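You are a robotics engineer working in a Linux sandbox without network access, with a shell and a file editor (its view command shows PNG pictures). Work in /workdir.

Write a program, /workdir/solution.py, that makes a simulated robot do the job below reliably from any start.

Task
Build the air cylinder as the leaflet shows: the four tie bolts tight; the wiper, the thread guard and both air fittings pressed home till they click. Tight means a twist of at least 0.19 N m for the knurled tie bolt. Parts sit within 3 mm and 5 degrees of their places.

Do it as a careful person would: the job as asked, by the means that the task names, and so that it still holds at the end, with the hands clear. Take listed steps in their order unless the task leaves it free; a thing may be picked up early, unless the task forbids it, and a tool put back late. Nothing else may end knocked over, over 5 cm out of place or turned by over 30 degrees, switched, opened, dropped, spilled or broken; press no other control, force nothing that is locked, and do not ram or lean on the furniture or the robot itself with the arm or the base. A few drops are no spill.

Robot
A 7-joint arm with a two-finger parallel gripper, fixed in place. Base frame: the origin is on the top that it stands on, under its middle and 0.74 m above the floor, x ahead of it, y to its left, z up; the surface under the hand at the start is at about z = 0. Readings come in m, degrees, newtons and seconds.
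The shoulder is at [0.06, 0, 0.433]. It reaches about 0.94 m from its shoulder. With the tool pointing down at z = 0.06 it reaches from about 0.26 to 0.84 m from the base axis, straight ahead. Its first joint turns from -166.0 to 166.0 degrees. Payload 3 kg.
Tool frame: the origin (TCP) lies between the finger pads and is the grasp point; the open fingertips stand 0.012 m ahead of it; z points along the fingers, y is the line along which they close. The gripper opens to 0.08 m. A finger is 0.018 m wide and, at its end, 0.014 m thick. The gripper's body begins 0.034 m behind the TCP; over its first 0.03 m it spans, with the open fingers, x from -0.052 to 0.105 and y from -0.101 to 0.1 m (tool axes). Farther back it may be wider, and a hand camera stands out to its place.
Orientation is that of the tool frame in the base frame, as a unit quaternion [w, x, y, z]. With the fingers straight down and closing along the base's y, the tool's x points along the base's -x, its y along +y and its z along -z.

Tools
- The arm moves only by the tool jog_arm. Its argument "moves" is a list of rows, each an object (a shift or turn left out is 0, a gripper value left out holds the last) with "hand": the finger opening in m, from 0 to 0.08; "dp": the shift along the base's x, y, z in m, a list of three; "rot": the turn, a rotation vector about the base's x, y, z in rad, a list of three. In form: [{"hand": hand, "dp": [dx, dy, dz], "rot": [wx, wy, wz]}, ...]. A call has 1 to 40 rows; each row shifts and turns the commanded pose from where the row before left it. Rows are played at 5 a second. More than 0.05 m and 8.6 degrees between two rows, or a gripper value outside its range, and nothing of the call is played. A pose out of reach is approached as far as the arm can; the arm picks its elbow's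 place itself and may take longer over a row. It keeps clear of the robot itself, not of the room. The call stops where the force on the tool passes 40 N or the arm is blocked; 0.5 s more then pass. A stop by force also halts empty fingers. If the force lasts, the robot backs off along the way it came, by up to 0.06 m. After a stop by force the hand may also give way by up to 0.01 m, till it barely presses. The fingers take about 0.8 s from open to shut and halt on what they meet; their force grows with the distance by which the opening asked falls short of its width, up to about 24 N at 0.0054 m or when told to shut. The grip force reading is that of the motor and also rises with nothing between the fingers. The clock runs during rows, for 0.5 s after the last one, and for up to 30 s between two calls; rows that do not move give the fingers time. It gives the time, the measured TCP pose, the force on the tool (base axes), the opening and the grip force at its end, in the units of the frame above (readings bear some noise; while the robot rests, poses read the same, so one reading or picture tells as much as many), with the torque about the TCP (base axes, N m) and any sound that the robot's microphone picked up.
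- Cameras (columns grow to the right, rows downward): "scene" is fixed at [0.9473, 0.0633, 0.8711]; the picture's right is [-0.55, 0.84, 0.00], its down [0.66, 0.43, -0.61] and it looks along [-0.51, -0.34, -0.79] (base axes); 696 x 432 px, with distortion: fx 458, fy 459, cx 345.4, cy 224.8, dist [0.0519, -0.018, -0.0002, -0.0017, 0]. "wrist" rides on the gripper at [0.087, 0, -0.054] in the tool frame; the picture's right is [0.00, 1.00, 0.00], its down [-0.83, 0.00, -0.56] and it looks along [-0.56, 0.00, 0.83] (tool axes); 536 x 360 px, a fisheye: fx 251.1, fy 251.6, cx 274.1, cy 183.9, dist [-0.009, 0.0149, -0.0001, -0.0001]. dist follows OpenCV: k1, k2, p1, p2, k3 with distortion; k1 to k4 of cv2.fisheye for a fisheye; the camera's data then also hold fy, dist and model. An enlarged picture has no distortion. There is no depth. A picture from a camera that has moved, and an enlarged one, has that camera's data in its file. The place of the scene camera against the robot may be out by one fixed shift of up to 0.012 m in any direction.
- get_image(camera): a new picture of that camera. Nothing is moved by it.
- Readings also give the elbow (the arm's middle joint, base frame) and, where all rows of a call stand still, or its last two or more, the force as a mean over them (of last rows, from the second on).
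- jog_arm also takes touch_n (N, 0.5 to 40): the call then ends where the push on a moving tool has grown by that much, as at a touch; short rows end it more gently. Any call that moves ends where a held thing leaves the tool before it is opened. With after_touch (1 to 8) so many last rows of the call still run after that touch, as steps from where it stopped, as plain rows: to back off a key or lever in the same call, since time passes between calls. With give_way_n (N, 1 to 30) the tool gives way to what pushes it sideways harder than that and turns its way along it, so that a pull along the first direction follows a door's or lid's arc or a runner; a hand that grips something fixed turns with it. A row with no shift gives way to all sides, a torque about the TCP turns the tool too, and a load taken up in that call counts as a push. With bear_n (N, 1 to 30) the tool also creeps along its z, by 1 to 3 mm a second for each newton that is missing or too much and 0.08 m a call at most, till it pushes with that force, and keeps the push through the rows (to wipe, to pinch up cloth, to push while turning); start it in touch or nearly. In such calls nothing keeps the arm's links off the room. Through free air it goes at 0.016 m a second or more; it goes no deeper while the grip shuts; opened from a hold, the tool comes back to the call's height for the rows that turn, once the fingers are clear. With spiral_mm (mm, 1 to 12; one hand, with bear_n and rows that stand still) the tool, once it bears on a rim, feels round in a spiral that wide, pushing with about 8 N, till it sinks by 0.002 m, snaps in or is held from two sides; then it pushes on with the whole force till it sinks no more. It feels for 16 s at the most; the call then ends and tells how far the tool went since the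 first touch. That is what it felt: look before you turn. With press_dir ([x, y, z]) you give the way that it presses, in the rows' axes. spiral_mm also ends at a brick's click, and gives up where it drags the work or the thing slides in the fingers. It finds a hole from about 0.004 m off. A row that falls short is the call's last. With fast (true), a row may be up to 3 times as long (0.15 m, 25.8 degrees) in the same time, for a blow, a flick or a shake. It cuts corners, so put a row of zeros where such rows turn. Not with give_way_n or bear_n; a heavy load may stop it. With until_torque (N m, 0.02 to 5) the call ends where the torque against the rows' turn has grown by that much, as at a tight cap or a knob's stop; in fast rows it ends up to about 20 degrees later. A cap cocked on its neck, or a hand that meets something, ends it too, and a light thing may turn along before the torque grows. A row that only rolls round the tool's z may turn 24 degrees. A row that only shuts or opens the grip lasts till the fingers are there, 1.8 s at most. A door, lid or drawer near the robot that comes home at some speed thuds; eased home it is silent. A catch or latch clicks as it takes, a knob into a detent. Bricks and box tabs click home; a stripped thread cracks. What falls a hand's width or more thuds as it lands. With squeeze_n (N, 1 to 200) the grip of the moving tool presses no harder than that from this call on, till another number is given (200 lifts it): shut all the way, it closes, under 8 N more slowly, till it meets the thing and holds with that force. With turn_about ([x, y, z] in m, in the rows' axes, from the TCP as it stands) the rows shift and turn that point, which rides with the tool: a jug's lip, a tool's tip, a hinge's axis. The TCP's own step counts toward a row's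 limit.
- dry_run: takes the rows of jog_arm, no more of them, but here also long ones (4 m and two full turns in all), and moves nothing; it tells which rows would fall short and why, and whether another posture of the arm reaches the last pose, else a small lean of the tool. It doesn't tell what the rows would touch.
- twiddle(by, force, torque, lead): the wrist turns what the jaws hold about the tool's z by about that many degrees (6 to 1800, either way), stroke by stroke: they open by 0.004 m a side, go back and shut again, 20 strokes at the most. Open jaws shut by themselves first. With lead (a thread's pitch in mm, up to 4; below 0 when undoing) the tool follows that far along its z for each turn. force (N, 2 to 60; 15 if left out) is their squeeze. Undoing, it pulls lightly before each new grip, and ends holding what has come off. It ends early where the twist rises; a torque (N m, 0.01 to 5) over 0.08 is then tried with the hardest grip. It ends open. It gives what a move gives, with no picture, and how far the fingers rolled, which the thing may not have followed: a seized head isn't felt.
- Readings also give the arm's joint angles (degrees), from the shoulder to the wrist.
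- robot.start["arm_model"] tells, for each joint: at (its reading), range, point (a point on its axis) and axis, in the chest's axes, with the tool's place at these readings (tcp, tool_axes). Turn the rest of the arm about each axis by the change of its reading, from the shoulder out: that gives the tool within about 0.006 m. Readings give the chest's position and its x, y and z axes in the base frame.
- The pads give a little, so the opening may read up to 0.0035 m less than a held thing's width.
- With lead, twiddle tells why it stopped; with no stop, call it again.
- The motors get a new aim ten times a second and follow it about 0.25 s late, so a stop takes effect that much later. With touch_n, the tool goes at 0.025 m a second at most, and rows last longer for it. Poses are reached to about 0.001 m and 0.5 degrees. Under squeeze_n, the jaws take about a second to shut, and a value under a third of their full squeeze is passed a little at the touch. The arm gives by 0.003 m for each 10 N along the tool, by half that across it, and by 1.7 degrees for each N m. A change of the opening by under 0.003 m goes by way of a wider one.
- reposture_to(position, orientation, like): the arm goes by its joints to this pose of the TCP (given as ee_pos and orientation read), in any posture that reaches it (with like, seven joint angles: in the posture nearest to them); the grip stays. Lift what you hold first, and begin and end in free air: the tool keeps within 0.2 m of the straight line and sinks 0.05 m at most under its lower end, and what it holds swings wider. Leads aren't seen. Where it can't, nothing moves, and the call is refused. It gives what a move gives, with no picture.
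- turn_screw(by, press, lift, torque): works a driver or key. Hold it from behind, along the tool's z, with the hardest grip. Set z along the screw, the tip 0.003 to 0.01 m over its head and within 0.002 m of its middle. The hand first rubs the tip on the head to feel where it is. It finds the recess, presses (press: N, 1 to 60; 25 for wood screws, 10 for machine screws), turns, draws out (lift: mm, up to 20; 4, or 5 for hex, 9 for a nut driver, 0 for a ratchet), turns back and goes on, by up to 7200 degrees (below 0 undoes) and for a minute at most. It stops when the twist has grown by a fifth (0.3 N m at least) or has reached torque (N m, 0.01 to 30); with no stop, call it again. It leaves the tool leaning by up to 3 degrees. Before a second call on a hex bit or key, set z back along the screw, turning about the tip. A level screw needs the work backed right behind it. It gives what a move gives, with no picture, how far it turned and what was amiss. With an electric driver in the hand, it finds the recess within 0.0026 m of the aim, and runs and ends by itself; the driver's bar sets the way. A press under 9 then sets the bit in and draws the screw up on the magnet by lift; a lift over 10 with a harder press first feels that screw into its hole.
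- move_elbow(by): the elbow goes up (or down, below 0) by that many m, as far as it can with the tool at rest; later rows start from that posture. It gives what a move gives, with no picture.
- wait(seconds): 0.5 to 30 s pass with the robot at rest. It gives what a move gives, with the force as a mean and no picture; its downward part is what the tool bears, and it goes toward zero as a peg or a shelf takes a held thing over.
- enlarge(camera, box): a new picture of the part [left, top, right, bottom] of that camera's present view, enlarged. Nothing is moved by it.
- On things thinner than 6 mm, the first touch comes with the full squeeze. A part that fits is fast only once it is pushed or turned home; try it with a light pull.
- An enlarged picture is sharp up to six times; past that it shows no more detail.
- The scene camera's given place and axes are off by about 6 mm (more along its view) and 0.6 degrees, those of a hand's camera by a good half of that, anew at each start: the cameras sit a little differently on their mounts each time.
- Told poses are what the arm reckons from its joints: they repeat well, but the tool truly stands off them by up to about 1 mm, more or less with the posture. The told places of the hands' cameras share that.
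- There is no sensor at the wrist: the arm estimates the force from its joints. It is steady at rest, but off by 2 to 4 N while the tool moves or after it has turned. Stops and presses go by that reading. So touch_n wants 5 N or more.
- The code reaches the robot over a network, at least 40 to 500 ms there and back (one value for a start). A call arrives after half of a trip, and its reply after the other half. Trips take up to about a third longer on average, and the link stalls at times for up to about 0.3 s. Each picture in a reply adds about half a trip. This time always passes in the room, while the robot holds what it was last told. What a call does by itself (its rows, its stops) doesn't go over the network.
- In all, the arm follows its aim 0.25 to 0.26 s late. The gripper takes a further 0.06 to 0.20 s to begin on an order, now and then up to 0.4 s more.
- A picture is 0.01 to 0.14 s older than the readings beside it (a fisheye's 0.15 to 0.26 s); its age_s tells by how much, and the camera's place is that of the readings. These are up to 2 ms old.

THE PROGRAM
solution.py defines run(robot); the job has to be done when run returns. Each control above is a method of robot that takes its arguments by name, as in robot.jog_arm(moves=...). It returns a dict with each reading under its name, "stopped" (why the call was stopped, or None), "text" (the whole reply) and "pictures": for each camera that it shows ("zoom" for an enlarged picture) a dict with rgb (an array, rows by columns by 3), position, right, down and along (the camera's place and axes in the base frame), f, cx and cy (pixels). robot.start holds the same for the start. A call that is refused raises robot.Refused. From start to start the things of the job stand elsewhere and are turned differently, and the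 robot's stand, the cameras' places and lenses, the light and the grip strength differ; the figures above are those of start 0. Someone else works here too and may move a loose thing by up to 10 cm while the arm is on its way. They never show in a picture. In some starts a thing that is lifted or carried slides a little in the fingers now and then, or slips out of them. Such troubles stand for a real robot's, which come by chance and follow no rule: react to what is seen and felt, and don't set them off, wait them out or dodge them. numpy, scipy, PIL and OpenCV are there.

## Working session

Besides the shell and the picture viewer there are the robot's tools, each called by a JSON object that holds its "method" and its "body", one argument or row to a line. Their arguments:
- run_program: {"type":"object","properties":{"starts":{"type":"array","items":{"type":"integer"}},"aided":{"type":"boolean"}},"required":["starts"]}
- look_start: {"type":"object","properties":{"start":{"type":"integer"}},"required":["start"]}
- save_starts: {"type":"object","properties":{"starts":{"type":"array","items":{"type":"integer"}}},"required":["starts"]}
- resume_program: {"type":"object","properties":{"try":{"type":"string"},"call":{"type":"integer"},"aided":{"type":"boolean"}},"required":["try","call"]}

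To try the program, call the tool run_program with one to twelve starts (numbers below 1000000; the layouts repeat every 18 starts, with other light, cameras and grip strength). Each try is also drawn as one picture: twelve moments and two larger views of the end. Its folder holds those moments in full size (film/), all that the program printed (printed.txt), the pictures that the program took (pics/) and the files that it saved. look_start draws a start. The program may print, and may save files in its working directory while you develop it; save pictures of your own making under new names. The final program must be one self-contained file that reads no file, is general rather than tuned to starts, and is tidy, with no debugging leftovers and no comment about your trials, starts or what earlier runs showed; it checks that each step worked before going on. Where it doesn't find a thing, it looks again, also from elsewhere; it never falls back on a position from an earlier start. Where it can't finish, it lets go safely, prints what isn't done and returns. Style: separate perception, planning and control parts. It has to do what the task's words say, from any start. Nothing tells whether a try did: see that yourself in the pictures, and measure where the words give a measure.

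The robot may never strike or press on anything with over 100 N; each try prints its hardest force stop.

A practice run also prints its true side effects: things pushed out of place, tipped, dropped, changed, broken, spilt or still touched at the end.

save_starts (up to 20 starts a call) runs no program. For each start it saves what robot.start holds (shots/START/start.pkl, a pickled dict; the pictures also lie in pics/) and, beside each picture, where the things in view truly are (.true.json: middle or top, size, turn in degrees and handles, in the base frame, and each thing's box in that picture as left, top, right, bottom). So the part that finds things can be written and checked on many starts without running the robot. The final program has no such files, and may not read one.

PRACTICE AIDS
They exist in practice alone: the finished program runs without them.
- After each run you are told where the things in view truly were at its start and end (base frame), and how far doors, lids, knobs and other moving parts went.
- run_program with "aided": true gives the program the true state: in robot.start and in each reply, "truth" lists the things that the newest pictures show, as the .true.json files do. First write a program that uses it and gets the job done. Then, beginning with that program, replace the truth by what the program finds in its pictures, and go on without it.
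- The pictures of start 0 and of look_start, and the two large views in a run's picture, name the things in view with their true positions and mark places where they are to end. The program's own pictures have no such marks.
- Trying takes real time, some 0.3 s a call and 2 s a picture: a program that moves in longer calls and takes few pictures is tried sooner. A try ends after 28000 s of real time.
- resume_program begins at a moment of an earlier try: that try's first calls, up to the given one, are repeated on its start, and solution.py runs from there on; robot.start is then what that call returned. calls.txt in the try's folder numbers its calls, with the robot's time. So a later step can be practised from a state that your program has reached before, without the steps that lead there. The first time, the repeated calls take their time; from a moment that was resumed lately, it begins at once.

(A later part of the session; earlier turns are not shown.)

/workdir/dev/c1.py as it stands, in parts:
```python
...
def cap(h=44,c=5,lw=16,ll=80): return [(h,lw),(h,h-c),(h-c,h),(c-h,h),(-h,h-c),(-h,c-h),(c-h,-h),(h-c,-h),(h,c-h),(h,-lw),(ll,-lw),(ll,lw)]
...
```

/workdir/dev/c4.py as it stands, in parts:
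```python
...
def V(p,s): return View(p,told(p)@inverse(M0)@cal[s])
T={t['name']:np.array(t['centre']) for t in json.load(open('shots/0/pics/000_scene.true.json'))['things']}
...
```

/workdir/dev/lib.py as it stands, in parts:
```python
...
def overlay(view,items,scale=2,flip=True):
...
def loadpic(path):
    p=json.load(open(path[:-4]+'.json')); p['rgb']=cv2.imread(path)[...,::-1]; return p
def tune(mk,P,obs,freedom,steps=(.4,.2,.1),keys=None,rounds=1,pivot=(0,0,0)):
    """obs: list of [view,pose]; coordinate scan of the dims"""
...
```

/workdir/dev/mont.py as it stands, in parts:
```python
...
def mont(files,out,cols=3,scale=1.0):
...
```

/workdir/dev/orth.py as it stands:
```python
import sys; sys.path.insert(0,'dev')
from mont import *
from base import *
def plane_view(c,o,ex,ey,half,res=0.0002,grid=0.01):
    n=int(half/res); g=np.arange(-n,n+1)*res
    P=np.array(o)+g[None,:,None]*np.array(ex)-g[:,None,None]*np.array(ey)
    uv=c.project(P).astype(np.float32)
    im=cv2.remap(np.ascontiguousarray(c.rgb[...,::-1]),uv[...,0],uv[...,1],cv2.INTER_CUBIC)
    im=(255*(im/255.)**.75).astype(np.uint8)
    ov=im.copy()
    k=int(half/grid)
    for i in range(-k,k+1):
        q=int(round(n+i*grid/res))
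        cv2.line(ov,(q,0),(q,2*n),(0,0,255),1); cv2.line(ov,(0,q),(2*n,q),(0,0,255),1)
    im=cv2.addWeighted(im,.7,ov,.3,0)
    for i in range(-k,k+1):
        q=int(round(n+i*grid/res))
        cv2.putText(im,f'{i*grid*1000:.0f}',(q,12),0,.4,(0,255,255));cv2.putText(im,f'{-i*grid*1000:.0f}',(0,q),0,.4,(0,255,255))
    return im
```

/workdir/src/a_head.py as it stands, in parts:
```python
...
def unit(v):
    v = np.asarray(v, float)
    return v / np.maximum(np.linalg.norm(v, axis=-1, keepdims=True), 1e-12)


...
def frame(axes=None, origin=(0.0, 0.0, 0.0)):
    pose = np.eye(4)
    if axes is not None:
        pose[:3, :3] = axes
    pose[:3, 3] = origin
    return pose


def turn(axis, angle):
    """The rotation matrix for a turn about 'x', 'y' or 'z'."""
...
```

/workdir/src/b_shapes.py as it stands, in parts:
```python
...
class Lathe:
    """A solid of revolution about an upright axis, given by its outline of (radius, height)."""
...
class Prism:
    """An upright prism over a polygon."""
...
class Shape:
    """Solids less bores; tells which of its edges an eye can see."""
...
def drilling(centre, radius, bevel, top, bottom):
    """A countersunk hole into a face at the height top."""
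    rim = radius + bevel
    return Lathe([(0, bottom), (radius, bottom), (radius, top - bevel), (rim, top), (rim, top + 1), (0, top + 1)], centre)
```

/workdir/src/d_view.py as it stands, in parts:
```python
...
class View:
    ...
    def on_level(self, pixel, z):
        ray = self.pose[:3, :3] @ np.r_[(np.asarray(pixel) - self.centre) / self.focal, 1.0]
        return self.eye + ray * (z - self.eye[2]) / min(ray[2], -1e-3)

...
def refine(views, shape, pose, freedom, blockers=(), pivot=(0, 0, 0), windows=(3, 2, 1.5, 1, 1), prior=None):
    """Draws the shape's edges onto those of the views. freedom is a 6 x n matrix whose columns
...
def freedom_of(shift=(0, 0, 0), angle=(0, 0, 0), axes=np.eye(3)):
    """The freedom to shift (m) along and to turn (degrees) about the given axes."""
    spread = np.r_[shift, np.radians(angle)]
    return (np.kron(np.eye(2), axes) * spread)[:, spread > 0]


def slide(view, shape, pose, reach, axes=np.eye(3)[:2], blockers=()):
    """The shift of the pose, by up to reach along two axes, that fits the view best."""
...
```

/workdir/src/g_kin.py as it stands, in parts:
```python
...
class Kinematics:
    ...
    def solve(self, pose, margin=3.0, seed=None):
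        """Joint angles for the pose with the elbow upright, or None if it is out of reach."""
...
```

```bash
cd /workdir && cat dev/lib.py dev/base.py dev/c1.py dev/c3.py dev/c4.py dev/c5.py dev/util.py dev/mont.py
```

```text
import sys,glob,pickle,json,time
sys.path.insert(0,'/workdir/dev')
from mont import mont
import base as B
for f in sorted(glob.glob('/workdir/src/*.py')): exec(compile(open(f).read(),f,'exec'))
np.set_printoptions(suppress=True,linewidth=200,precision=4)
def told(p):
    U,_,V=np.linalg.svd(np.array([p['right'],p['down'],p['along']],float).T)
    return frame(U@V,p['position'])
def overlay(view,items,scale=2,flip=True):
    im=(255*(np.clip(view.rgb[...,::-1],0,255)/255.)**.75).astype(np.uint8)
    im=cv2.resize(im,None,fx=scale,fy=scale,interpolation=cv2.INTER_CUBIC)
    for it in items:
        shape,pose=it[:2]
        t=Trace(view,shape,pose,it[2] if len(it)>2 else (),100)
        if not len(t.points): continue
        _,px,_=t.lay_out(pose)
        for (u,v),w in zip((px+.5)*scale-.5,t.weights):
            cv2.circle(im,(int(round(u)),int(round(v))),1,(0,0,255) if w>.5 else (0,255,255),-1)
    return np.ascontiguousarray(im[::-1,::-1]) if flip else im
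def loadpic(path):
    p=json.load(open(path[:-4]+'.json')); p['rgb']=cv2.imread(path)[...,::-1]; return p
def tune(mk,P,obs,freedom,steps=(.4,.2,.1),keys=None,rounds=1,pivot=(0,0,0)):
    """obs: list of [view,pose]; coordinate scan of the dims"""
    def score(S):
        tot=w=0
        for v,p in obs:
            t=Trace(v,S,p,(),150)
            if len(t.points)<5: continue
            tot+=t.match(p,1.0)[3]@t.weights; w+=t.weights.sum()
        return tot/w
    P=dict(P)
    for st in steps:
        for k in (keys or P):
            c=[P[k]+st*i for i in range(-3,4)]; sc=[]
            for x in c:
                try: sc.append(score(mk({**P,k:x})))
                except Exception as e: sc.append(0)
            P[k]=round(c[int(np.argmax(sc))],2)
        S=mk(P)
        for o in obs: o[1]=refine([o[0]],S,o[1],freedom,pivot=pivot).pose
        print(st,round(score(S),3),P,flush=True)
    return P
import numpy as np, cv2, time, pickle, json
from scipy.spatial.transform import Rotation as Rot

def quat_to_mat(q):
    return Rot.from_quat([q[1],q[2],q[3],q[0]]).as_matrix()
def mat_to_quat(R):
    x,y,z,w=Rot.from_matrix(R).as_quat(); return [float(w),float(x),float(y),float(z)]
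DOWN=np.diag([-1.,1.,-1.])
def Rz(d): return Rot.from_euler('z',d,degrees=True).as_matrix()
def Ry(d): return Rot.from_euler('y',d,degrees=True).as_matrix()
def Rx(d): return Rot.from_euler('x',d,degrees=True).as_matrix()
def down(yaw,pitch=0): return Rz(yaw)@Ry(pitch)@DOWN
class Cam:
    def __init__(s,p):
        s.rgb=p.get('rgb'); s.pos=np.array(p['position'],float)
        s.R=np.array([p['right'],p['down'],p['along']],float)
        s.K=np.array([[p['f'],0,p['cx']],[0,p.get('fy',p['f']),p['cy']],[0,0,1.]])
        s.model=p.get('model'); s.dist=np.array(p.get('dist',[0]*5),float)
    def project(s,P):
        P=np.asarray(P,float); c=(P.reshape(-1,3)-s.pos)@s.R.T
        if s.model=='fisheye':
            r=np.hypot(c[:,0],c[:,1]); t=np.arctan2(r,c[:,2]); k=s.dist
            td=t*(1+k[0]*t**2+k[1]*t**4+k[2]*t**6+k[3]*t**8)
            n=c[:,:2]*(td/np.maximum(r,1e-12))[:,None]
            uv=n*[s.K[0,0],s.K[1,1]]+s.K[:2,2]
        else:
            uv=cv2.projectPoints(c,np.zeros(3),np.zeros(3),s.K,s.dist)[0][:,0]
        return uv.reshape(P.shape[:-1]+(2,))
    def rays(s,uv):
        uv=np.asarray(uv,float).reshape(-1,1,2)
        n=(cv2.fisheye.undistortPoints(uv,s.K,s.dist) if s.model=='fisheye' else cv2.undistortPoints(uv,s.K,s.dist))[:,0]
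        d=np.c_[n,np.ones(len(n))]@s.R
        return d/np.linalg.norm(d,axis=1)[:,None]
    def at_z(s,uv,z):
        d=s.rays(uv); return s.pos+d*((z-s.pos[2])/d[:,2])[:,None]
class Arm:
    def __init__(s,robot):
        s.r=robot; s.last=robot.start
        s.p=np.array(robot.start['ee_pos']); s.R=quat_to_mat(robot.start['orientation'])
    def rows(s,p0,R0,p1,R1,step=0.045,ang=8):
        dp=np.array(p1)-p0; rv=Rot.from_matrix(R1@R0.T).as_rotvec()
        n=int(max(1,np.ceil(np.linalg.norm(dp)/step),np.ceil(np.degrees(np.linalg.norm(rv))/ang)))
        return [{'dp':(dp/n).tolist(),'rot':(rv/n).tolist()} for _ in range(n)]
    def jog(s,rows,**kw):
        r=s.r.jog_arm(moves=rows,**kw); return s.take(r)
    def take(s,r):
        s.last=r; s.p=np.array(r['ee_pos']); s.R=quat_to_mat(r['orientation']); return r
    def go(s,p=None,R=None,hand=None,step=0.045,**kw):
        p=s.p if p is None else p; R=s.R if R is None else R
        rows=s.rows(s.p,s.R,p,R,step)
        if hand is not None: rows[0]['hand']=hand
        for i in range(0,len(rows),40):
            r=s.jog(rows[i:i+40],**kw)
            if r['stopped']: print('STOP',r['stopped']); break
        return r
from lib import *
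def cap(h=44,c=5,lw=16,ll=80): return [(h,lw),(h,h-c),(h-c,h),(c-h,h),(-h,h-c),(-h,c-h),(c-h,-h),(h-c,-h),(h,c-h),(h,-lw),(ll,-lw),(ll,lw)]
P0=dict(h=44,c=5,lw=16,ll=80,bot=10,b=34,br=3.2,bb=1,port=62,pr=5,pb=1.2,R=29,Rb=1,fl=32)
def mk(d):
    top=40
    return Shape(Prism(cap(d['h'],d['c'],d['lw'],d['ll']),d['bot'],top),bores=[drilling((x*d['b'],y*d['b']),d['br'],d['bb'],top,15) for x in(-1,1) for y in (-1,1)]+[drilling((d['port'],0),d['pr'],d['pb'],top,15),drilling((0,0),d['R'],d['Rb'],top,d['fl'])])
if __name__=='__main__':
  S=mk(P0); ims=[]
  for s in (0,18,36):
    D=pickle.load(open(f'runs/006_start{s}/data.pkl','rb'))[:10]
    for i,d in enumerate(D):
        v=View(d['pic'],told(d['pic'])); t=time.time()
        f=slide(v,S,frame(turn('z',90.3),[.43,-.33,0]),.012); t1=time.time()
        g=refine([v],S,f.pose,freedom_of([.01]*3,[2]*3),windows=(5,4,3,2,1.5,1,1),pivot=(0,0,.04))
        print(s,i,round(f.support,2),round(g.support,2),apply(g.pose,[0,0,.04])*1000,heading(g.pose),tilt(g.pose),t1-t,time.time()-t1)
        if s==36 and i in(1,5,7,9): ims.append(overlay(v,[(S,g.pose)],1.8))
  mont(ims,'pics/a.png',2,1)
from c1 import *
from scipy.optimize import least_squares
P={'h': 44, 'c': 4.9, 'lw': 16, 'll': 80, 'bot': 13, 'b': 34.15, 'br': 3.25, 'bb': 1, 'port': 62, 'pr': 5.2, 'pb': 1, 'R': 28.85, 'Rb': 1, 'fl': 31.2}
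S=mk(P); F=freedom_of([.01]*3,[1]*3)
M0=frame(turn('y',-34.22)@turn('z',90),[.0866,0,-.0529])
allobs=[];cal={}
for s in (0,18,36,54):
    D=pickle.load(open(f'runs/007_start{s}/data.pkl','rb'))[:9]
    obs=[]
    for d in D:
        v=View(d['pic'],told(d['pic']))
        f=max((slide(v,S,frame(turn('z',90),[.4305,-.331,z]),.015) for z in (-.01,-.007,-.004,-.001,.002)),key=lambda f:f.support)
        g=refine([v],S,f.pose,F,windows=(5,4,3,2,1.5,1,1),pivot=(0,0,.04))
        obs.append((v,g,d)); allobs.append([v,g.pose])
    print([round(float(g.support),2) for v,g,d in obs])
    for src in (1,0):
        def res(x):
            r=[]
            for v,g,d in obs:
                T=v.pose@inverse(M0)
                if src: T[:3,3]=d['state']['ee_pos']
                W=T@nudged(M0,x[:6])@inverse(v.pose)@g.pose
                r.append(np.r_[(apply(W,[0,0,.04])-x[6:9])*1000,np.degrees(to_rotvec(W[:3,:3]@turn('z',x[9]).T))*[1,1,3]])
            return np.ravel(r)
        x=least_squares(res,np.r_[np.zeros(6),.43,-.33,.035,90]).x
        print(s,src,x[:3]*1000,np.degrees(x[3:6]),x[6:9]*1000,x[9],res(x).reshape(-1,6).std(0))
    print(res(x).reshape(-1,6).round(2))
    cal[s]=nudged(M0,x[:6])
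pickle.dump((M0,cal),open('dev/cal.pkl','wb'))
tune(mk,P,allobs[::3],F,(.1,.05,.05),keys=[k for k in P0 if k!='h'])
ims=[]
for s in (0,54):
    D=pickle.load(open(f'runs/007_start{s}/data.pkl','rb'))
    import orth
    for d in D[-2:]:
        R=B.quat_to_mat(d['state']['orientation']); p=np.array(d['state']['ee_pos'])
        ims.append(orth.plane_view(B.Cam(d['pic']),p-.1*R[:,2],R[:,0] if d is D[-2] else R[:,1],-R[:,2],.14,.0003))
mont(ims,'pics/a.png',2,1)
from lib import *
import orth
M0,cal=pickle.load(open('dev/cal.pkl','rb'))
def V(p,s): return View(p,told(p)@inverse(M0)@cal[s])
T={t['name']:np.array(t['centre']) for t in json.load(open('shots/0/pics/000_scene.true.json'))['things']}
T['knurled tie bolt']=np.array([.26,-.41,.077])
def CamOf(p,s):
    v=V(p,s); c=B.Cam(p); c.pos=v.eye; c.R=v.pose[:3,:3].T; return c
if __name__=='__main__':
  D=pickle.load(open('runs/006_start36/data.pkl','rb')); ims=[]
  for i,z,h in ((15,.13,.03),(16,.01,.03),(21,.13,.03),(23,.05,.03),(24,.01,.03),(25,.01,.03)):
    c=CamOf(D[i]['pic'],36); P=T[D[i]['name']].copy(); P[2]=z
    ims.append(orth.plane_view(c,P,unit(np.cross(P-c.pos,UP)),UP,h,.0001,.005))
  mont(ims,'pics/a.png',3,1)
  ims=[]
  c=CamOf(loadpic('runs/005_start0/pics/022_zoom.png'),0); ims.append(orth.plane_view(c,[.505,-.178,.01],[1,0,0],[0,1,0],.045,.00015,.01))
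  c=CamOf(loadpic('runs/005_start0/pics/054_zoom.png'),0); R=turn('z',12.7); ims.append(orth.plane_view(c,[.171-.09,-.43-.02,.04],R[:,0],R[:,1],.09,.0003,.01))
  c=CamOf(D[20]['pic'],36); ims.append(orth.plane_view(c,[.171+.088,-.43+.02,.04],R[:,0],R[:,1],.09,.0003,.01))
  mont(ims,'pics/b.png',3,1)
from c4 import *
from c1 import cap
r5={'cylinder head':19,'barrel seal':22,'stroke spacer':26,'yellow end stop':29,'red thread guard':33,'bumper ring':36,'sensor ring':40,'piston rod':43,'cylinder barrel':47,'green air fitting':50,'rod wiper':58,'bronze rod bush':62}
DD={s:pickle.load(open(f'runs/006_start{s}/data.pkl','rb')) for s in (0,18,36)}
def views(n):
    v=[V(loadpic(f'runs/005_start0/pics/{r5[n]:03d}_zoom.png'),0)] if n in r5 else []
    for s in (0,36): v+=[V(d['pic'],s) for d in DD[s] if d['name']==n]
    return v
def tb(d): return Shape(Lathe(([(d['r']+d['ib'],0)] if d.get('r') else [(0,0)])+[(d['R']-d['lb'],0),(d['R'],d['lb']),(d['R'],d['H']-d['b']),(d['R']-d['b'],d['H'])]+([(d['r']+d['ib'],d['H']),(d['r'],d['H']-d['ib']),(d['r'],d['ib'])] if d.get('r') else [(0,d['H'])])))
def rod(d): return Shape(Lathe([(0,0),(d['R']-d['lb'],0),(d['R'],d['lb']),(d['R'],d['z1']),(d['R'],d['z2']),(d['R'],d['z3']),(d['R'],d['z4']),(d['R'],d['H']-d['b']),(d['R']-d['b'],d['H']),(d['r'],d['H']),(d['r'],d['s']-1.2),(d['r']-1.2,d['s']),(d['t'],d['s']),(d['t'],d['top']-1),(d['t']-1,d['top']),(0,d['top'])]))
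def bush(d): return Shape(Lathe([(d['r'],0),(d['m']-1,0),(d['m'],1),(d['m'],d['z']),(d['R']-.5,d['z']),(d['R'],d['z']+.5),(d['R'],d['H']-d['b']),(d['R']-d['b'],d['H']),(d['r']+d['ib'],d['H']),(d['r'],d['H']-d['ib'])]))
def head(d): return Shape(Prism(cap(44,d['c'],d['lw'],d['ll']),d['bot'],d['top']),Lathe([(0,d['top']),(d['R'],d['top']),(d['R'],d['H']-d['ob']),(d['R']-d['ob'],d['H']),(0,d['H'])]),bores=[drilling((x*d['b'],y*d['b']),d['br'],d['bb'],d['top'],0) for x in(-1,1) for y in (-1,1)]+[drilling((d['port'],0),d['pr'],d['pb'],d['top'],0),drilling((0,0),d['r'],d['ib'],d['H'],-1)])
J={'barrel seal':(tb,dict(R=28.4,r=22,H=4.4,b=.5,lb=.5,ib=.5),.01),'stroke spacer':(tb,dict(R=13,r=8.4,H=18,b=1,lb=1,ib=1),0),'yellow end stop':(tb,dict(R=15,H=14,b=1,lb=1),0),'red thread guard':(tb,dict(R=9.5,H=20,b=1.5,lb=1),0),'bumper ring':(tb,dict(R=16,r=8.4,H=10,b=1,lb=1,ib=1),0),'sensor ring':(tb,dict(R=21,r=8.4,H=9,b=1,lb=1,ib=1),0),'cylinder barrel':(tb,dict(R=28.5,r=25,H=90,b=1,lb=1,ib=1),0),'rod wiper':(tb,dict(R=22,r=8.4,H=18,b=1,lb=.6,ib=.6),0),'green air fitting':(tb,dict(R=8.5,r=3,H=21,b=1,lb=1,ib=.8),.04),
'piston rod':(rod,dict(R=24.7,lb=1.5,z1=3.5,z2=6.5,z3=13.5,z4=16.5,H=20,b=1.5,r=8,s=135,t=5.7,top=149.6),0),'bronze rod bush':(bush,dict(r=8.3,m=11,z=20,R=15,H=28,b=.6,ib=.6),0),
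'cylinder head':(head,dict(c=5,lw=16,ll=80,bot=7,top=27,R=16,H=41,ob=1,b=34.15,br=3.4,bb=1.2,port=62,pr=5.1,pb=1,r=11.2,ib=1),0)}
ims=[]
for n,(mk,P,z) in J.items():
    S=mk(P); obs=[]; p=frame(None,[*T[n][:2],z]); F=freedom_of([.005,.005,.0001])
    if 'head' in n: p=frame(turn('z',-158),[*T[n][:2],0])@frame(None,[-.018,0,0]); F=freedom_of([.005,.005,.0001],[0,0,1])
    for v in views(n):
        f=slide(v,S,p,.004); g=refine([v],S,f.pose,F)
        if g.support>.25: obs.append([v,g.pose])
    print(n,len(obs),[((o[1]-p)[:3,3]*1000).round(1).tolist() for o in obs])
    import io,contextlib
    with contextlib.redirect_stdout(io.StringIO()) as o: P=tune(mk,P,obs[:5],F,(.3,.1,.05) if n in('cylinder head','piston rod','bronze rod bush') else (.1,.1,.05))
    print('  ',o.getvalue().splitlines()[-1])
    ims.append(overlay(obs[0][0],[(mk(P),obs[0][1])],1))
mont(ims,'pics/a.png',4,.9)
def cam_now(a):
    c=Cam(a.r.start['pictures']['wrist'])
    R0=quat_to_mat(a.r.start['orientation']); p0=np.array(a.r.start['ee_pos'])
    c.pos=a.p+a.R@R0.T@(c.pos-p0); c.R=c.R@R0@a.R.T
    return c
def zoom_at(a,P,size):
    cam=cam_now(a)
    u,v=cam.project(P); half=251*size/2/np.linalg.norm(cam.pos-P)
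    box=[max(0,u-half),max(0,v-half),min(535,u+half),min(359,v+half)]
    r=a.r.enlarge(camera='wrist',box=[int(round(b)) for b in box])
    return r
import sys,cv2,numpy as np
def mont(files,out,cols=3,scale=1.0):
    ims=[cv2.imread(f) if isinstance(f,str) else f for f in files]
    ims=[cv2.resize(i,None,fx=scale,fy=scale,interpolation=cv2.INTER_AREA if scale<1 else cv2.INTER_CUBIC) for i in ims]
    h=max(i.shape[0] for i in ims);w=max(i.shape[1] for i in ims)
    rows=(len(ims)+cols-1)//cols
    M=np.zeros((rows*h,cols*w,3),np.uint8)
    for k,i in enumerate(ims):
        M[k//cols*h:k//cols*h+i.shape[0],k%cols*w:k%cols*w+i.shape[1]]=i
    cv2.imwrite(out,M)
if __name__=='__main__':
    mont(sys.argv[4:],sys.argv[1],int(sys.argv[2]),float(sys.argv[3]))
```

View /workdir/start0/pics/000_scene.png

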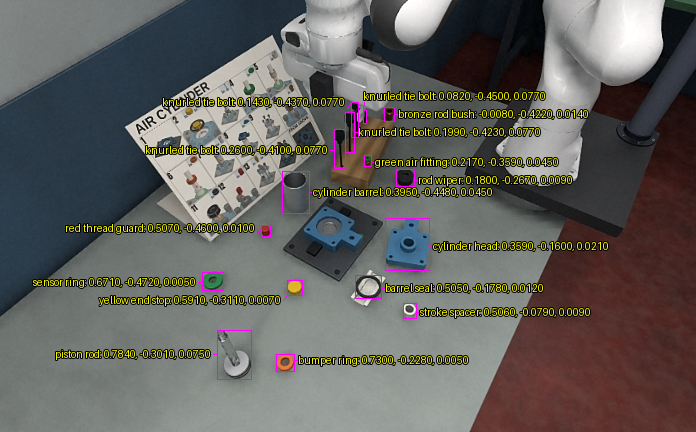

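```bash
cd /workdir && ls runs/004_start1/pics runs/005_start0/pics | head -120; python3 -c "
import pickle
for s in (0,):
    D=pickle.load(open(f'runs/006_start{s}/data.pkl','rb'))
    print([(i,d['name']) for i,d in enumerate(D)])
    D=pickle.load(open(f'runs/007_start{s}/data.pkl','rb'))
    print([(i,d.get('name')) for i,d in enumerate(D)])
"; cat shots/0/pics/000_scene.true.json | head -60
```

```text
runs/004_start1/pics:
000_scene.json
000_scene.png
000_wrist.json
000_wrist.png
002_wrist.json
002_wrist.png
003_zoom.json
003_zoom.png
004_zoom.json
004_zoom.png
005_zoom.json
005_zoom.png
006_zoom.json
006_zoom.png
007_zoom.json
007_zoom.png
008_zoom.json
008_zoom.png
009_zoom.json
009_zoom.png
010_zoom.json
010_zoom.png
012_zoom.json
012_zoom.png
013_zoom.json
013_zoom.png
014_zoom.json
014_zoom.png
015_zoom.json
015_zoom.png
016_zoom.json
016_zoom.png
017_zoom.json
017_zoom.png
018_zoom.json
018_zoom.png
019_zoom.json
019_zoom.png
020_zoom.json
020_zoom.png

runs/005_start0/pics:
000_scene.json
000_scene.png
000_wrist.json
000_wrist.png
001_zoom.json
001_zoom.png
002_zoom.json
002_zoom.png
003_zoom.json
003_zoom.png
006_zoom.json
006_zoom.png
010_zoom.json
010_zoom.png
014_zoom.json
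014_zoom.png
015_zoom.json
015_zoom.png
019_zoom.json
019_zoom.png
022_zoom.json
022_zoom.png
026_zoom.json
026_zoom.png
029_zoom.json
029_zoom.png
033_zoom.json
033_zoom.png
036_zoom.json
036_zoom.png
040_zoom.json
040_zoom.png
043_zoom.json
043_zoom.png
047_zoom.json
047_zoom.png
050_zoom.json
050_zoom.png
054_zoom.json
054_zoom.png
058_zoom.json
058_zoom.png
062_zoom.json
062_zoom.png
[(0, 'base'), (1, 'base'), (2, 'base'), (3, 'base'), (4, 'base'), (5, 'base'), (6, 'base'), (7, 'base'), (8, 'base'), (9, 'base'), (10, 'cylinder head'), (11, 'cylinder head'), (12, 'cylinder head'), (13, 'piston rod'), (14, 'piston rod'), (15, 'piston rod'), (16, 'piston rod'), (17, 'barrel seal'), (18, 'cylinder head'), (19, 'cylinder barrel'), (20, 'knurled tie bolt'), (21, 'knurled tie bolt'), (22, 'knurled tie bolt'), (23, 'green air fitting'), (24, 'bronze rod bush'), (25, 'rod wiper')]
[(0, 'base'), (1, 'base'), (2, 'base'), (3, 'base'), (4, 'base'), (5, 'base'), (6, 'base'), (7, 'base'), (8, 'base'), (9, 'pads'), (10, 'pads'), (11, 'pads'), (12, 'hand'), (13, 'hand')]
{"time_s": 0.0, "things": [{"name": "barrel seal", "centre": [0.505, -0.178, 0.012], "size": [0.057, 0.057, 0.004], "yaw": -179.0, "tilt": 0, "foot_top_z": [0.01, 0.015], "box": [355, 275, 381, 298]}, {"name": "yellow end stop", "centre": [0.591, -0.311, 0.007], "size": [0.03, 0.03, 0.014], "yaw": 67.0, "tilt": 0, "foot_top_z": [0.0, 0.014], "box": [287, 280, 302, 295]}, {"name": "cylinder barrel", "centre": [0.395, -0.448, 0.045], "size": [0.057, 0.057, 0.09], "yaw": -4.0, "tilt": 0, "foot_top_z": [0.0, 0.09], "box": [282, 171, 309, 213]}, {"name": "piston rod", "centre": [0.784, -0.301, 0.075], "size": [0.049, 0.049, 0.15], "yaw": -168.0, "tilt": 0, "foot_top_z": [0.0, 0.15], "box": [217, 330, 251, 379]}, {"name":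 "sensor ring", "centre": [0.671, -0.472, 0.005], "size": [0.042, 0.042, 0.009], "yaw": 78.0, "tilt": 0, "foot_top_z": [0.0, 0.009], "box": [202, 272, 223, 290]}, {"name": "stroke spacer", "centre": [0.506, -0.079, 0.009], "size": [0.026, 0.026, 0.018], "yaw": 67.0, "tilt": 0, "foot_top_z": [0.0, 0.018], "box": [403, 303, 416, 318]}, {"name": "bumper ring", "centre": [0.73, -0.228, 0.005], "size": [0.032, 0.032, 0.01], "yaw": -95.0, "tilt": 0, "foot_top_z": [0.0, 0.01], "box": [276, 354, 294, 371]}, {"name": "cylinder head", "centre": [0.359, -0.16, 0.021], "size": [0.124, 0.088, 0.041], "yaw": -158.0, "tilt": 0, "foot_top_z": [0.0, 0.041], "box": [385, 218, 429, 270]}, {"name": "bronze rod bush", "centre": [-0.008, -0.422, 0.014], "size": [0.03, 0.03, 0.028], "yaw": -109.0, "tilt": 0, "foot_top_z": [0.0, 0.028], "box": [384, 107, 394, 121]}, {"name": "knurled tie bolt", "centre": [0.26, -0.41, 0.077], "size": [0.025, 0.025, 0.145], "yaw": -167.0, "tilt": 2, "foot_top_z": [0.005, 0.15], "box": [334, 129, 345, 168]}, {"name": "knurled tie bolt", "centre": [0.199, -0.423, 0.077], "size": [0.025, 0.025, 0.145], "yaw": -167.0, "tilt": 2, "foot_top_z": [0.005, 0.15], "box": [345, 112, 354, 152]}, {"name": "knurled tie bolt", "centre": [0.143, -0.437, 0.077], "size": [0.025, 0.025, 0.145], "yaw": -167.0, "tilt": 2, "foot_top_z": [0.005, 0.15], "box": [351, 102, 358, 137]}, {"name": "knurled tie bolt", "centre": [0.082, -0.45, 0.077], "size": [0.025, 0.025, 0.145], "yaw": -167.0, "tilt": 2, "foot_top_z": [0.005, 0.15], "box": [363, 110, 366, 123]}, {"name": "rod wiper", "centre": [0.18, -0.267, 0.009], "size": [0.044, 0.044, 0.018], "yaw": 95.0, "tilt": 0, "foot_top_z": [0.0, 0.018], "box": [396, 169, 414, 186]}, {"name": "red thread guard", "centre": [0.507, -0.46, 0.01], "size":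 [0.019, 0.019, 0.02], "yaw": -45.0, "tilt": 0, "foot_top_z": [0.0, 0.02], "box": [261, 225, 270, 236]}, {"name": "green air fitting", "centre": [0.217, -0.359, 0.045], "size": [0.017, 0.017, 0.032], "yaw": -167.0, "tilt": 0, "foot_top_z": [0.029, 0.061], "box": [364, 155, 371, 166]}]}
```

```bash
cd /workdir && cat > /tmp/x.py <<'E'
import sys; sys.path.insert(0,'dev')
from lib import *
ims=[cv2.imread('runs/005_start0/pics/019_zoom.png')[::-1,::-1]]
for s in (0,36):
    for d in pickle.load(open(f'runs/006_start{s}/data.pkl','rb')):
        if 'head' in d['name']: ims.append(np.ascontiguousarray(d['pic']['rgb'][::-1,::-1,::-1]))
mont(ims[:4],'pics/a.png',2,1)
E
python3 /tmp/x.py
```

```text
(no output)
```

View /workdir/pics/a.png

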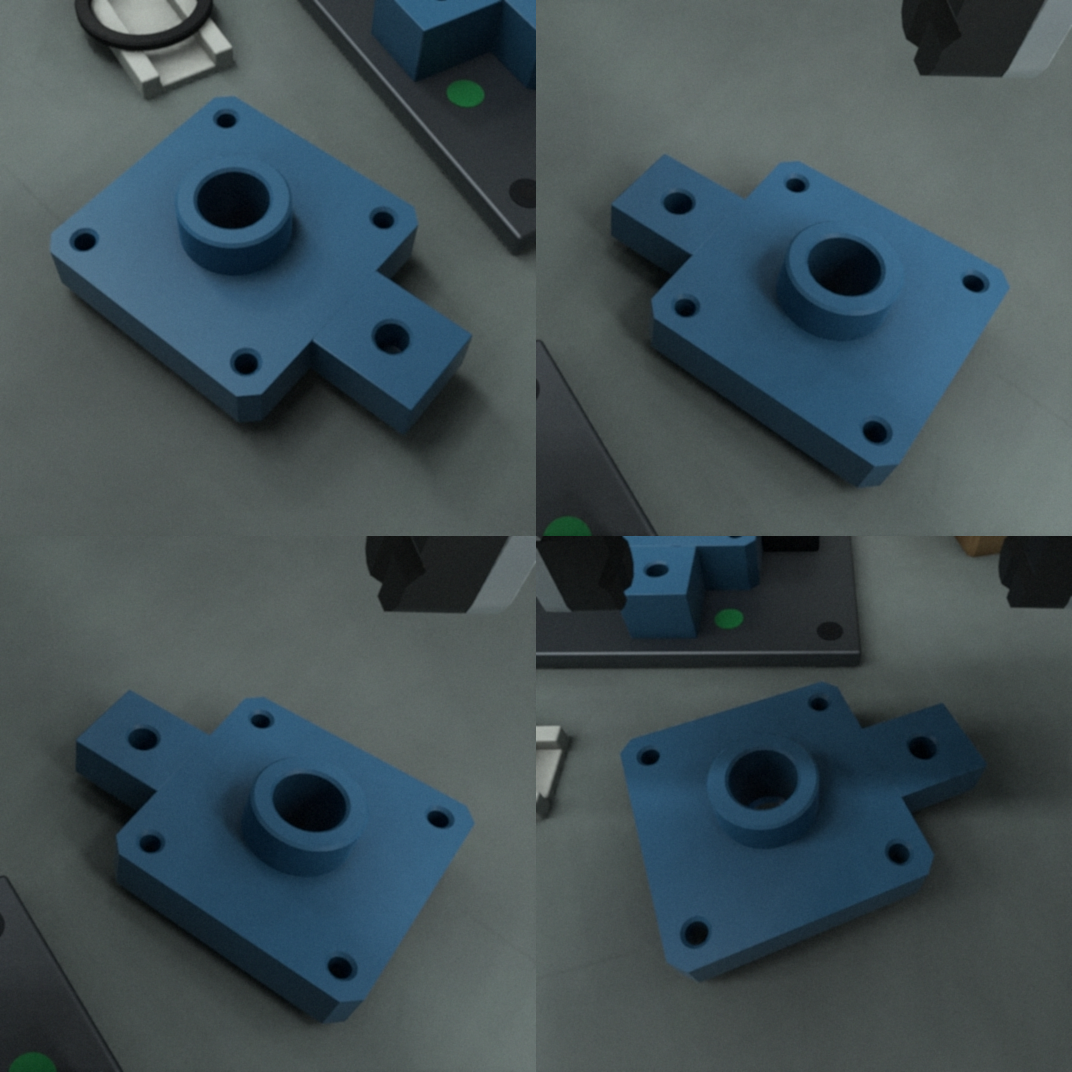

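```bash
cd /workdir && cat > dev/c6.py <<'E'
from c4 import *
from c1 import cap
DD={s:pickle.load(open(f'runs/006_start{s}/data.pkl','rb')) for s in (0,36)}
A=V(loadpic('runs/005_start0/pics/019_zoom.png'),0); D=V(DD[0][18]['pic'],0); Bv=V(DD[0][10]['pic'],0)
def tri(vs,ps):
    M=np.zeros((3,3));b=np.zeros(3)
    for v,p in zip(vs,ps):
        d=unit(v.on_level(535-np.array(p)%536,0)-v.eye); Q=np.eye(3)-np.outer(d,d); M+=Q; b+=Q@v.eye
    return np.linalg.solve(M,b)*1000
for n,ps in dict(port=[(391,337),(922,747),(679,202)],boss=[(233,199),(763,778),(844,266)],h1=[(383,218),(819,703),(685,307)],h2=[(84,240),(696,932),(975,283)],h3=[(227,119),(649,756),(876,431)]).items():
    print(n,tri([A,D,Bv],ps))
def head(d): return Shape(Prism(cap(44,d['c'],d['lw'],d['ll']),d['bot'],d['top']),Lathe([(0,d['top']),(d['R'],d['top']),(d['R'],d['H']-d['ob']),(d['R']-d['ob'],d['H']),(0,d['H'])]),bores=[drilling((x*d['b'],y*d['b']),d['br'],d['bb'],d['top'],0) for x in(-1,1) for y in (-1,1)]+[drilling((d['port'],0),d['pr'],d['pb'],d['top'],0),drilling((0,0),d['r'],d['ib'],d['H'],-1)])
P=dict(c=5,lw=16,ll=80,bot=5,top=25,R=18,H=41,ob=1.5,b=34.15,br=3.4,bb=1.2,port=62,pr=5.1,pb=1,r=11.2,ib=1)
S=head(P); obs=[]
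p=frame(turn('z',-158),[*T['cylinder head'][:2],0])@frame(None,[-.018,0,0]); F=freedom_of([.005,.005,.0001],[0,0,1])
for v in [A,D,Bv]+[V(d['pic'],36) for d in DD[36] if 'head' in d['name']][1:]:
    f=slide(v,S,p,.004); g=refine([v],S,f.pose,F,windows=(5,4,3,2,1.5,1,1)); print(g.support,(g.pose-p)[:3,3]*1000); obs.append([v,g.pose])
P=tune(head,P,obs,F,(.5,.2,.1,.05))
mont([overlay(v,[(head(P),q)],1) for v,q in obs[:4]],'pics/a.png',2,1)
E
time python3 dev/c6.py
```

```text
port [ 316.0688 -174.7402   22.5919]
boss [ 376.8397 -154.6748   37.3365]
h1 [ 349.3276 -195.1028   30.8473]
h2 [ 403.0577 -114.4936   22.9282]
h3 [ 411.2465 -174.056    35.0319]
0.5751316038806019 [-0.6882 -1.5899 -0.2551]
0.4978920190099144 [-0.175   0.4975 -0.3166]
0.5181799335115873 [ 1.0525 -1.8004 -0.2581]
0.6164326218906858 [-0.1816 -0.457  -0.0959]
0.6818539260689758 [-0.4224 -0.2505 -0.1926]
0.45818279521034383 [-1.3574 -1.6048 -0.464 ]
0.5 0.669 {'c': 5.0, 'lw': 16.0, 'll': 79.5, 'bot': 6.5, 'top': 25.0, 'R': 18.0, 'H': 41.0, 'ob': 1.0, 'b': 34.15, 'br': 3.4, 'bb': 1.2, 'port': 61.5, 'pr': 5.1, 'pb': 1.0, 'r': 11.2, 'ib': 1.0}
0.2 0.708 {'c': 5.0, 'lw': 15.8, 'll': 79.5, 'bot': 6.7, 'top': 24.8, 'R': 18.0, 'H': 41.0, 'ob': 1.0, 'b': 33.95, 'br': 3.4, 'bb': 1.2, 'port': 61.9, 'pr': 5.1, 'pb': 1.0, 'r': 11.0, 'ib': 1.0}
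0.1 0.715 {'c': 5.0, 'lw': 15.8, 'll': 79.5, 'bot': 6.7, 'top': 24.8, 'R': 18.0, 'H': 40.9, 'ob': 1.1, 'b': 34.05, 'br': 3.4, 'bb': 1.2, 'port': 61.8, 'pr': 5.1, 'pb': 1.0, 'r': 11.1, 'ib': 1.0}
0.05 0.717 {'c': 4.95, 'lw': 15.8, 'll': 79.55, 'bot': 6.7, 'top': 24.8, 'R': 18.0, 'H': 40.9, 'ob': 1.05, 'b': 34.0, 'br': 3.45, 'bb': 1.2, 'port': 61.8, 'pr': 5.1, 'pb': 1.0, 'r': 11.1, 'ib': 1.0}
real	0m39.978s
user	0m39.676s
sys	0m0.174s
```

View /workdir/pics/a.png

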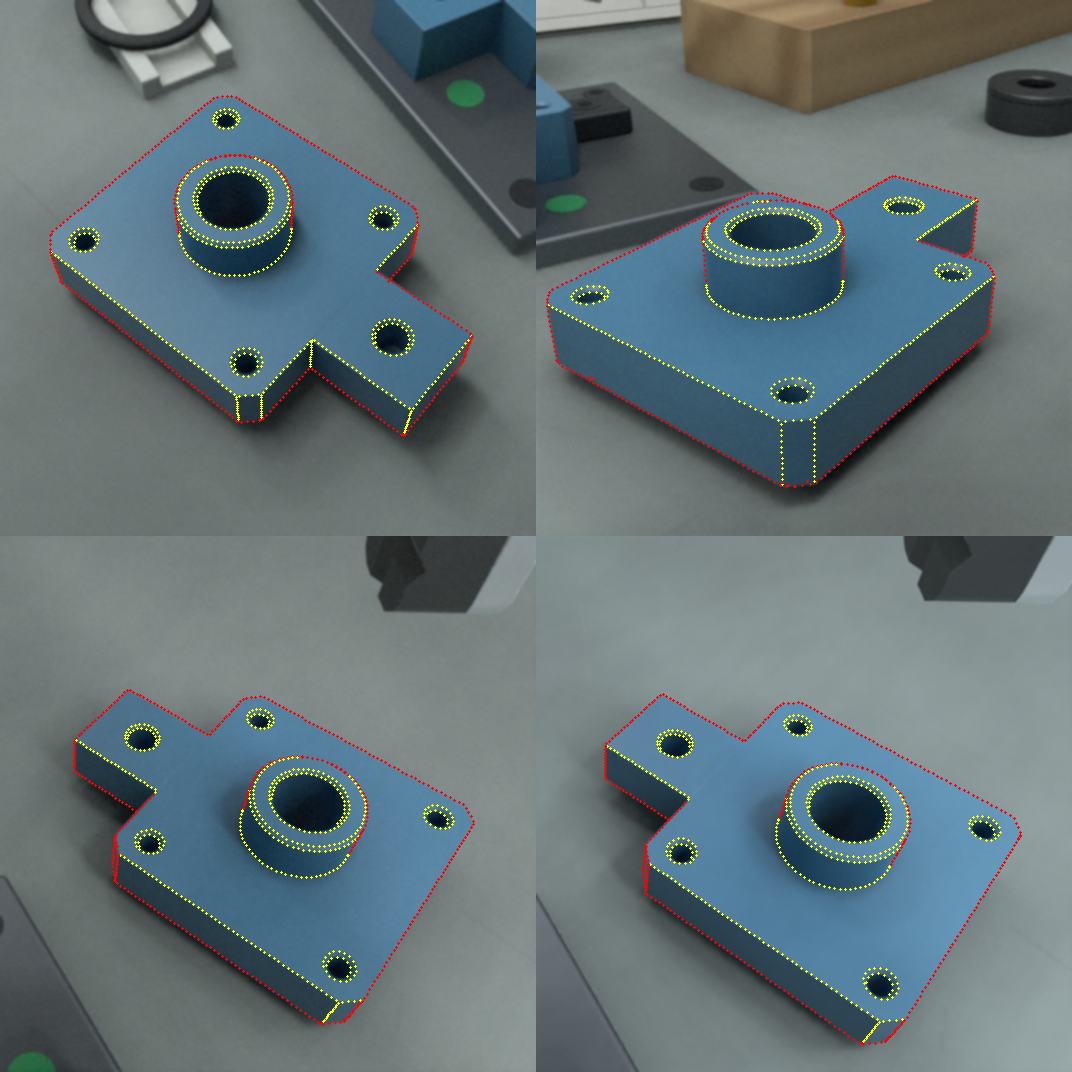

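View /workdir/runs/004_start1/pics/003_zoom.png

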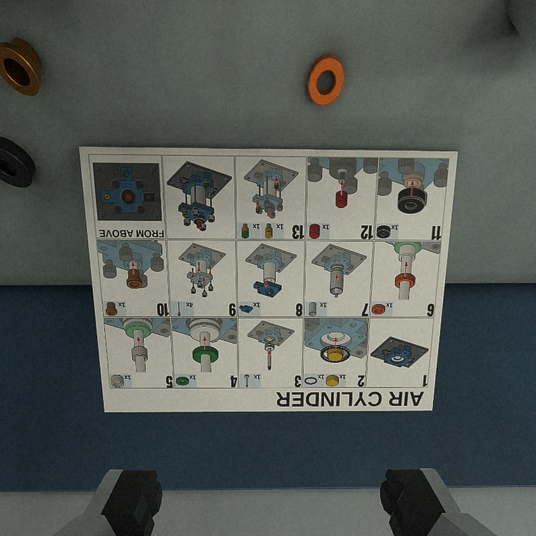

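```bash
cd /workdir && cat > /tmp/x.py <<'E'
import sys; sys.path.insert(0,'dev')
from lib import *
ims=[np.ascontiguousarray((255*(cv2.imread(f'runs/004_start1/pics/{i:03d}_zoom.png')[::-1,::-1]/200.).clip(0,1)**.8).astype(np.uint8)) for i in (12,13,14,15,16,17,18,19,20)]
mont(ims,'pics/a.png',3,.85)
E
python3 /tmp/x.py
```

```text
(no output)
```

View /workdir/pics/a.png

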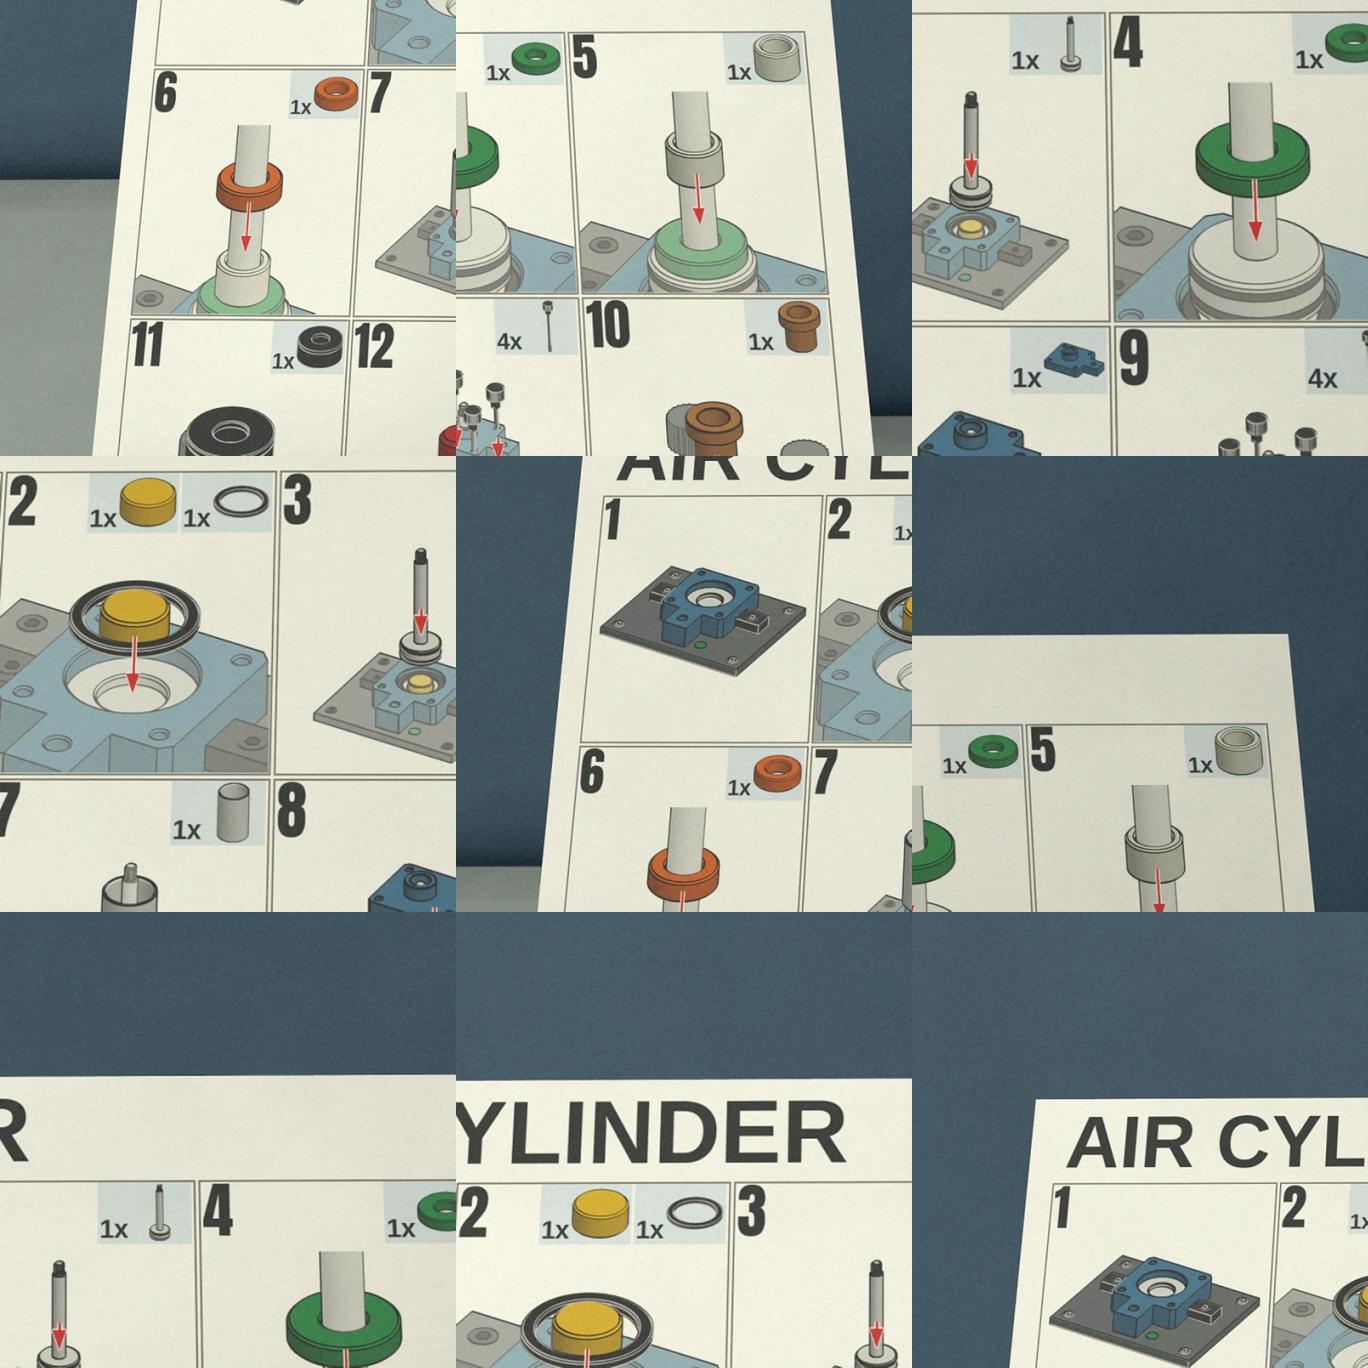

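```bash
cd /workdir && cat > /tmp/x.py <<'E'
import sys; sys.path.insert(0,'dev')
from lib import *
ims=[np.ascontiguousarray((255*(cv2.imread(f'runs/004_start1/pics/{i:03d}_zoom.png')[::-1,::-1]/200.).clip(0,1)**.8).astype(np.uint8)) for i in (4,5,6,7,8,9)]
mont(ims,'pics/a.png',3,.85)
E
python3 /tmp/x.py
```

```text
(no output)
```

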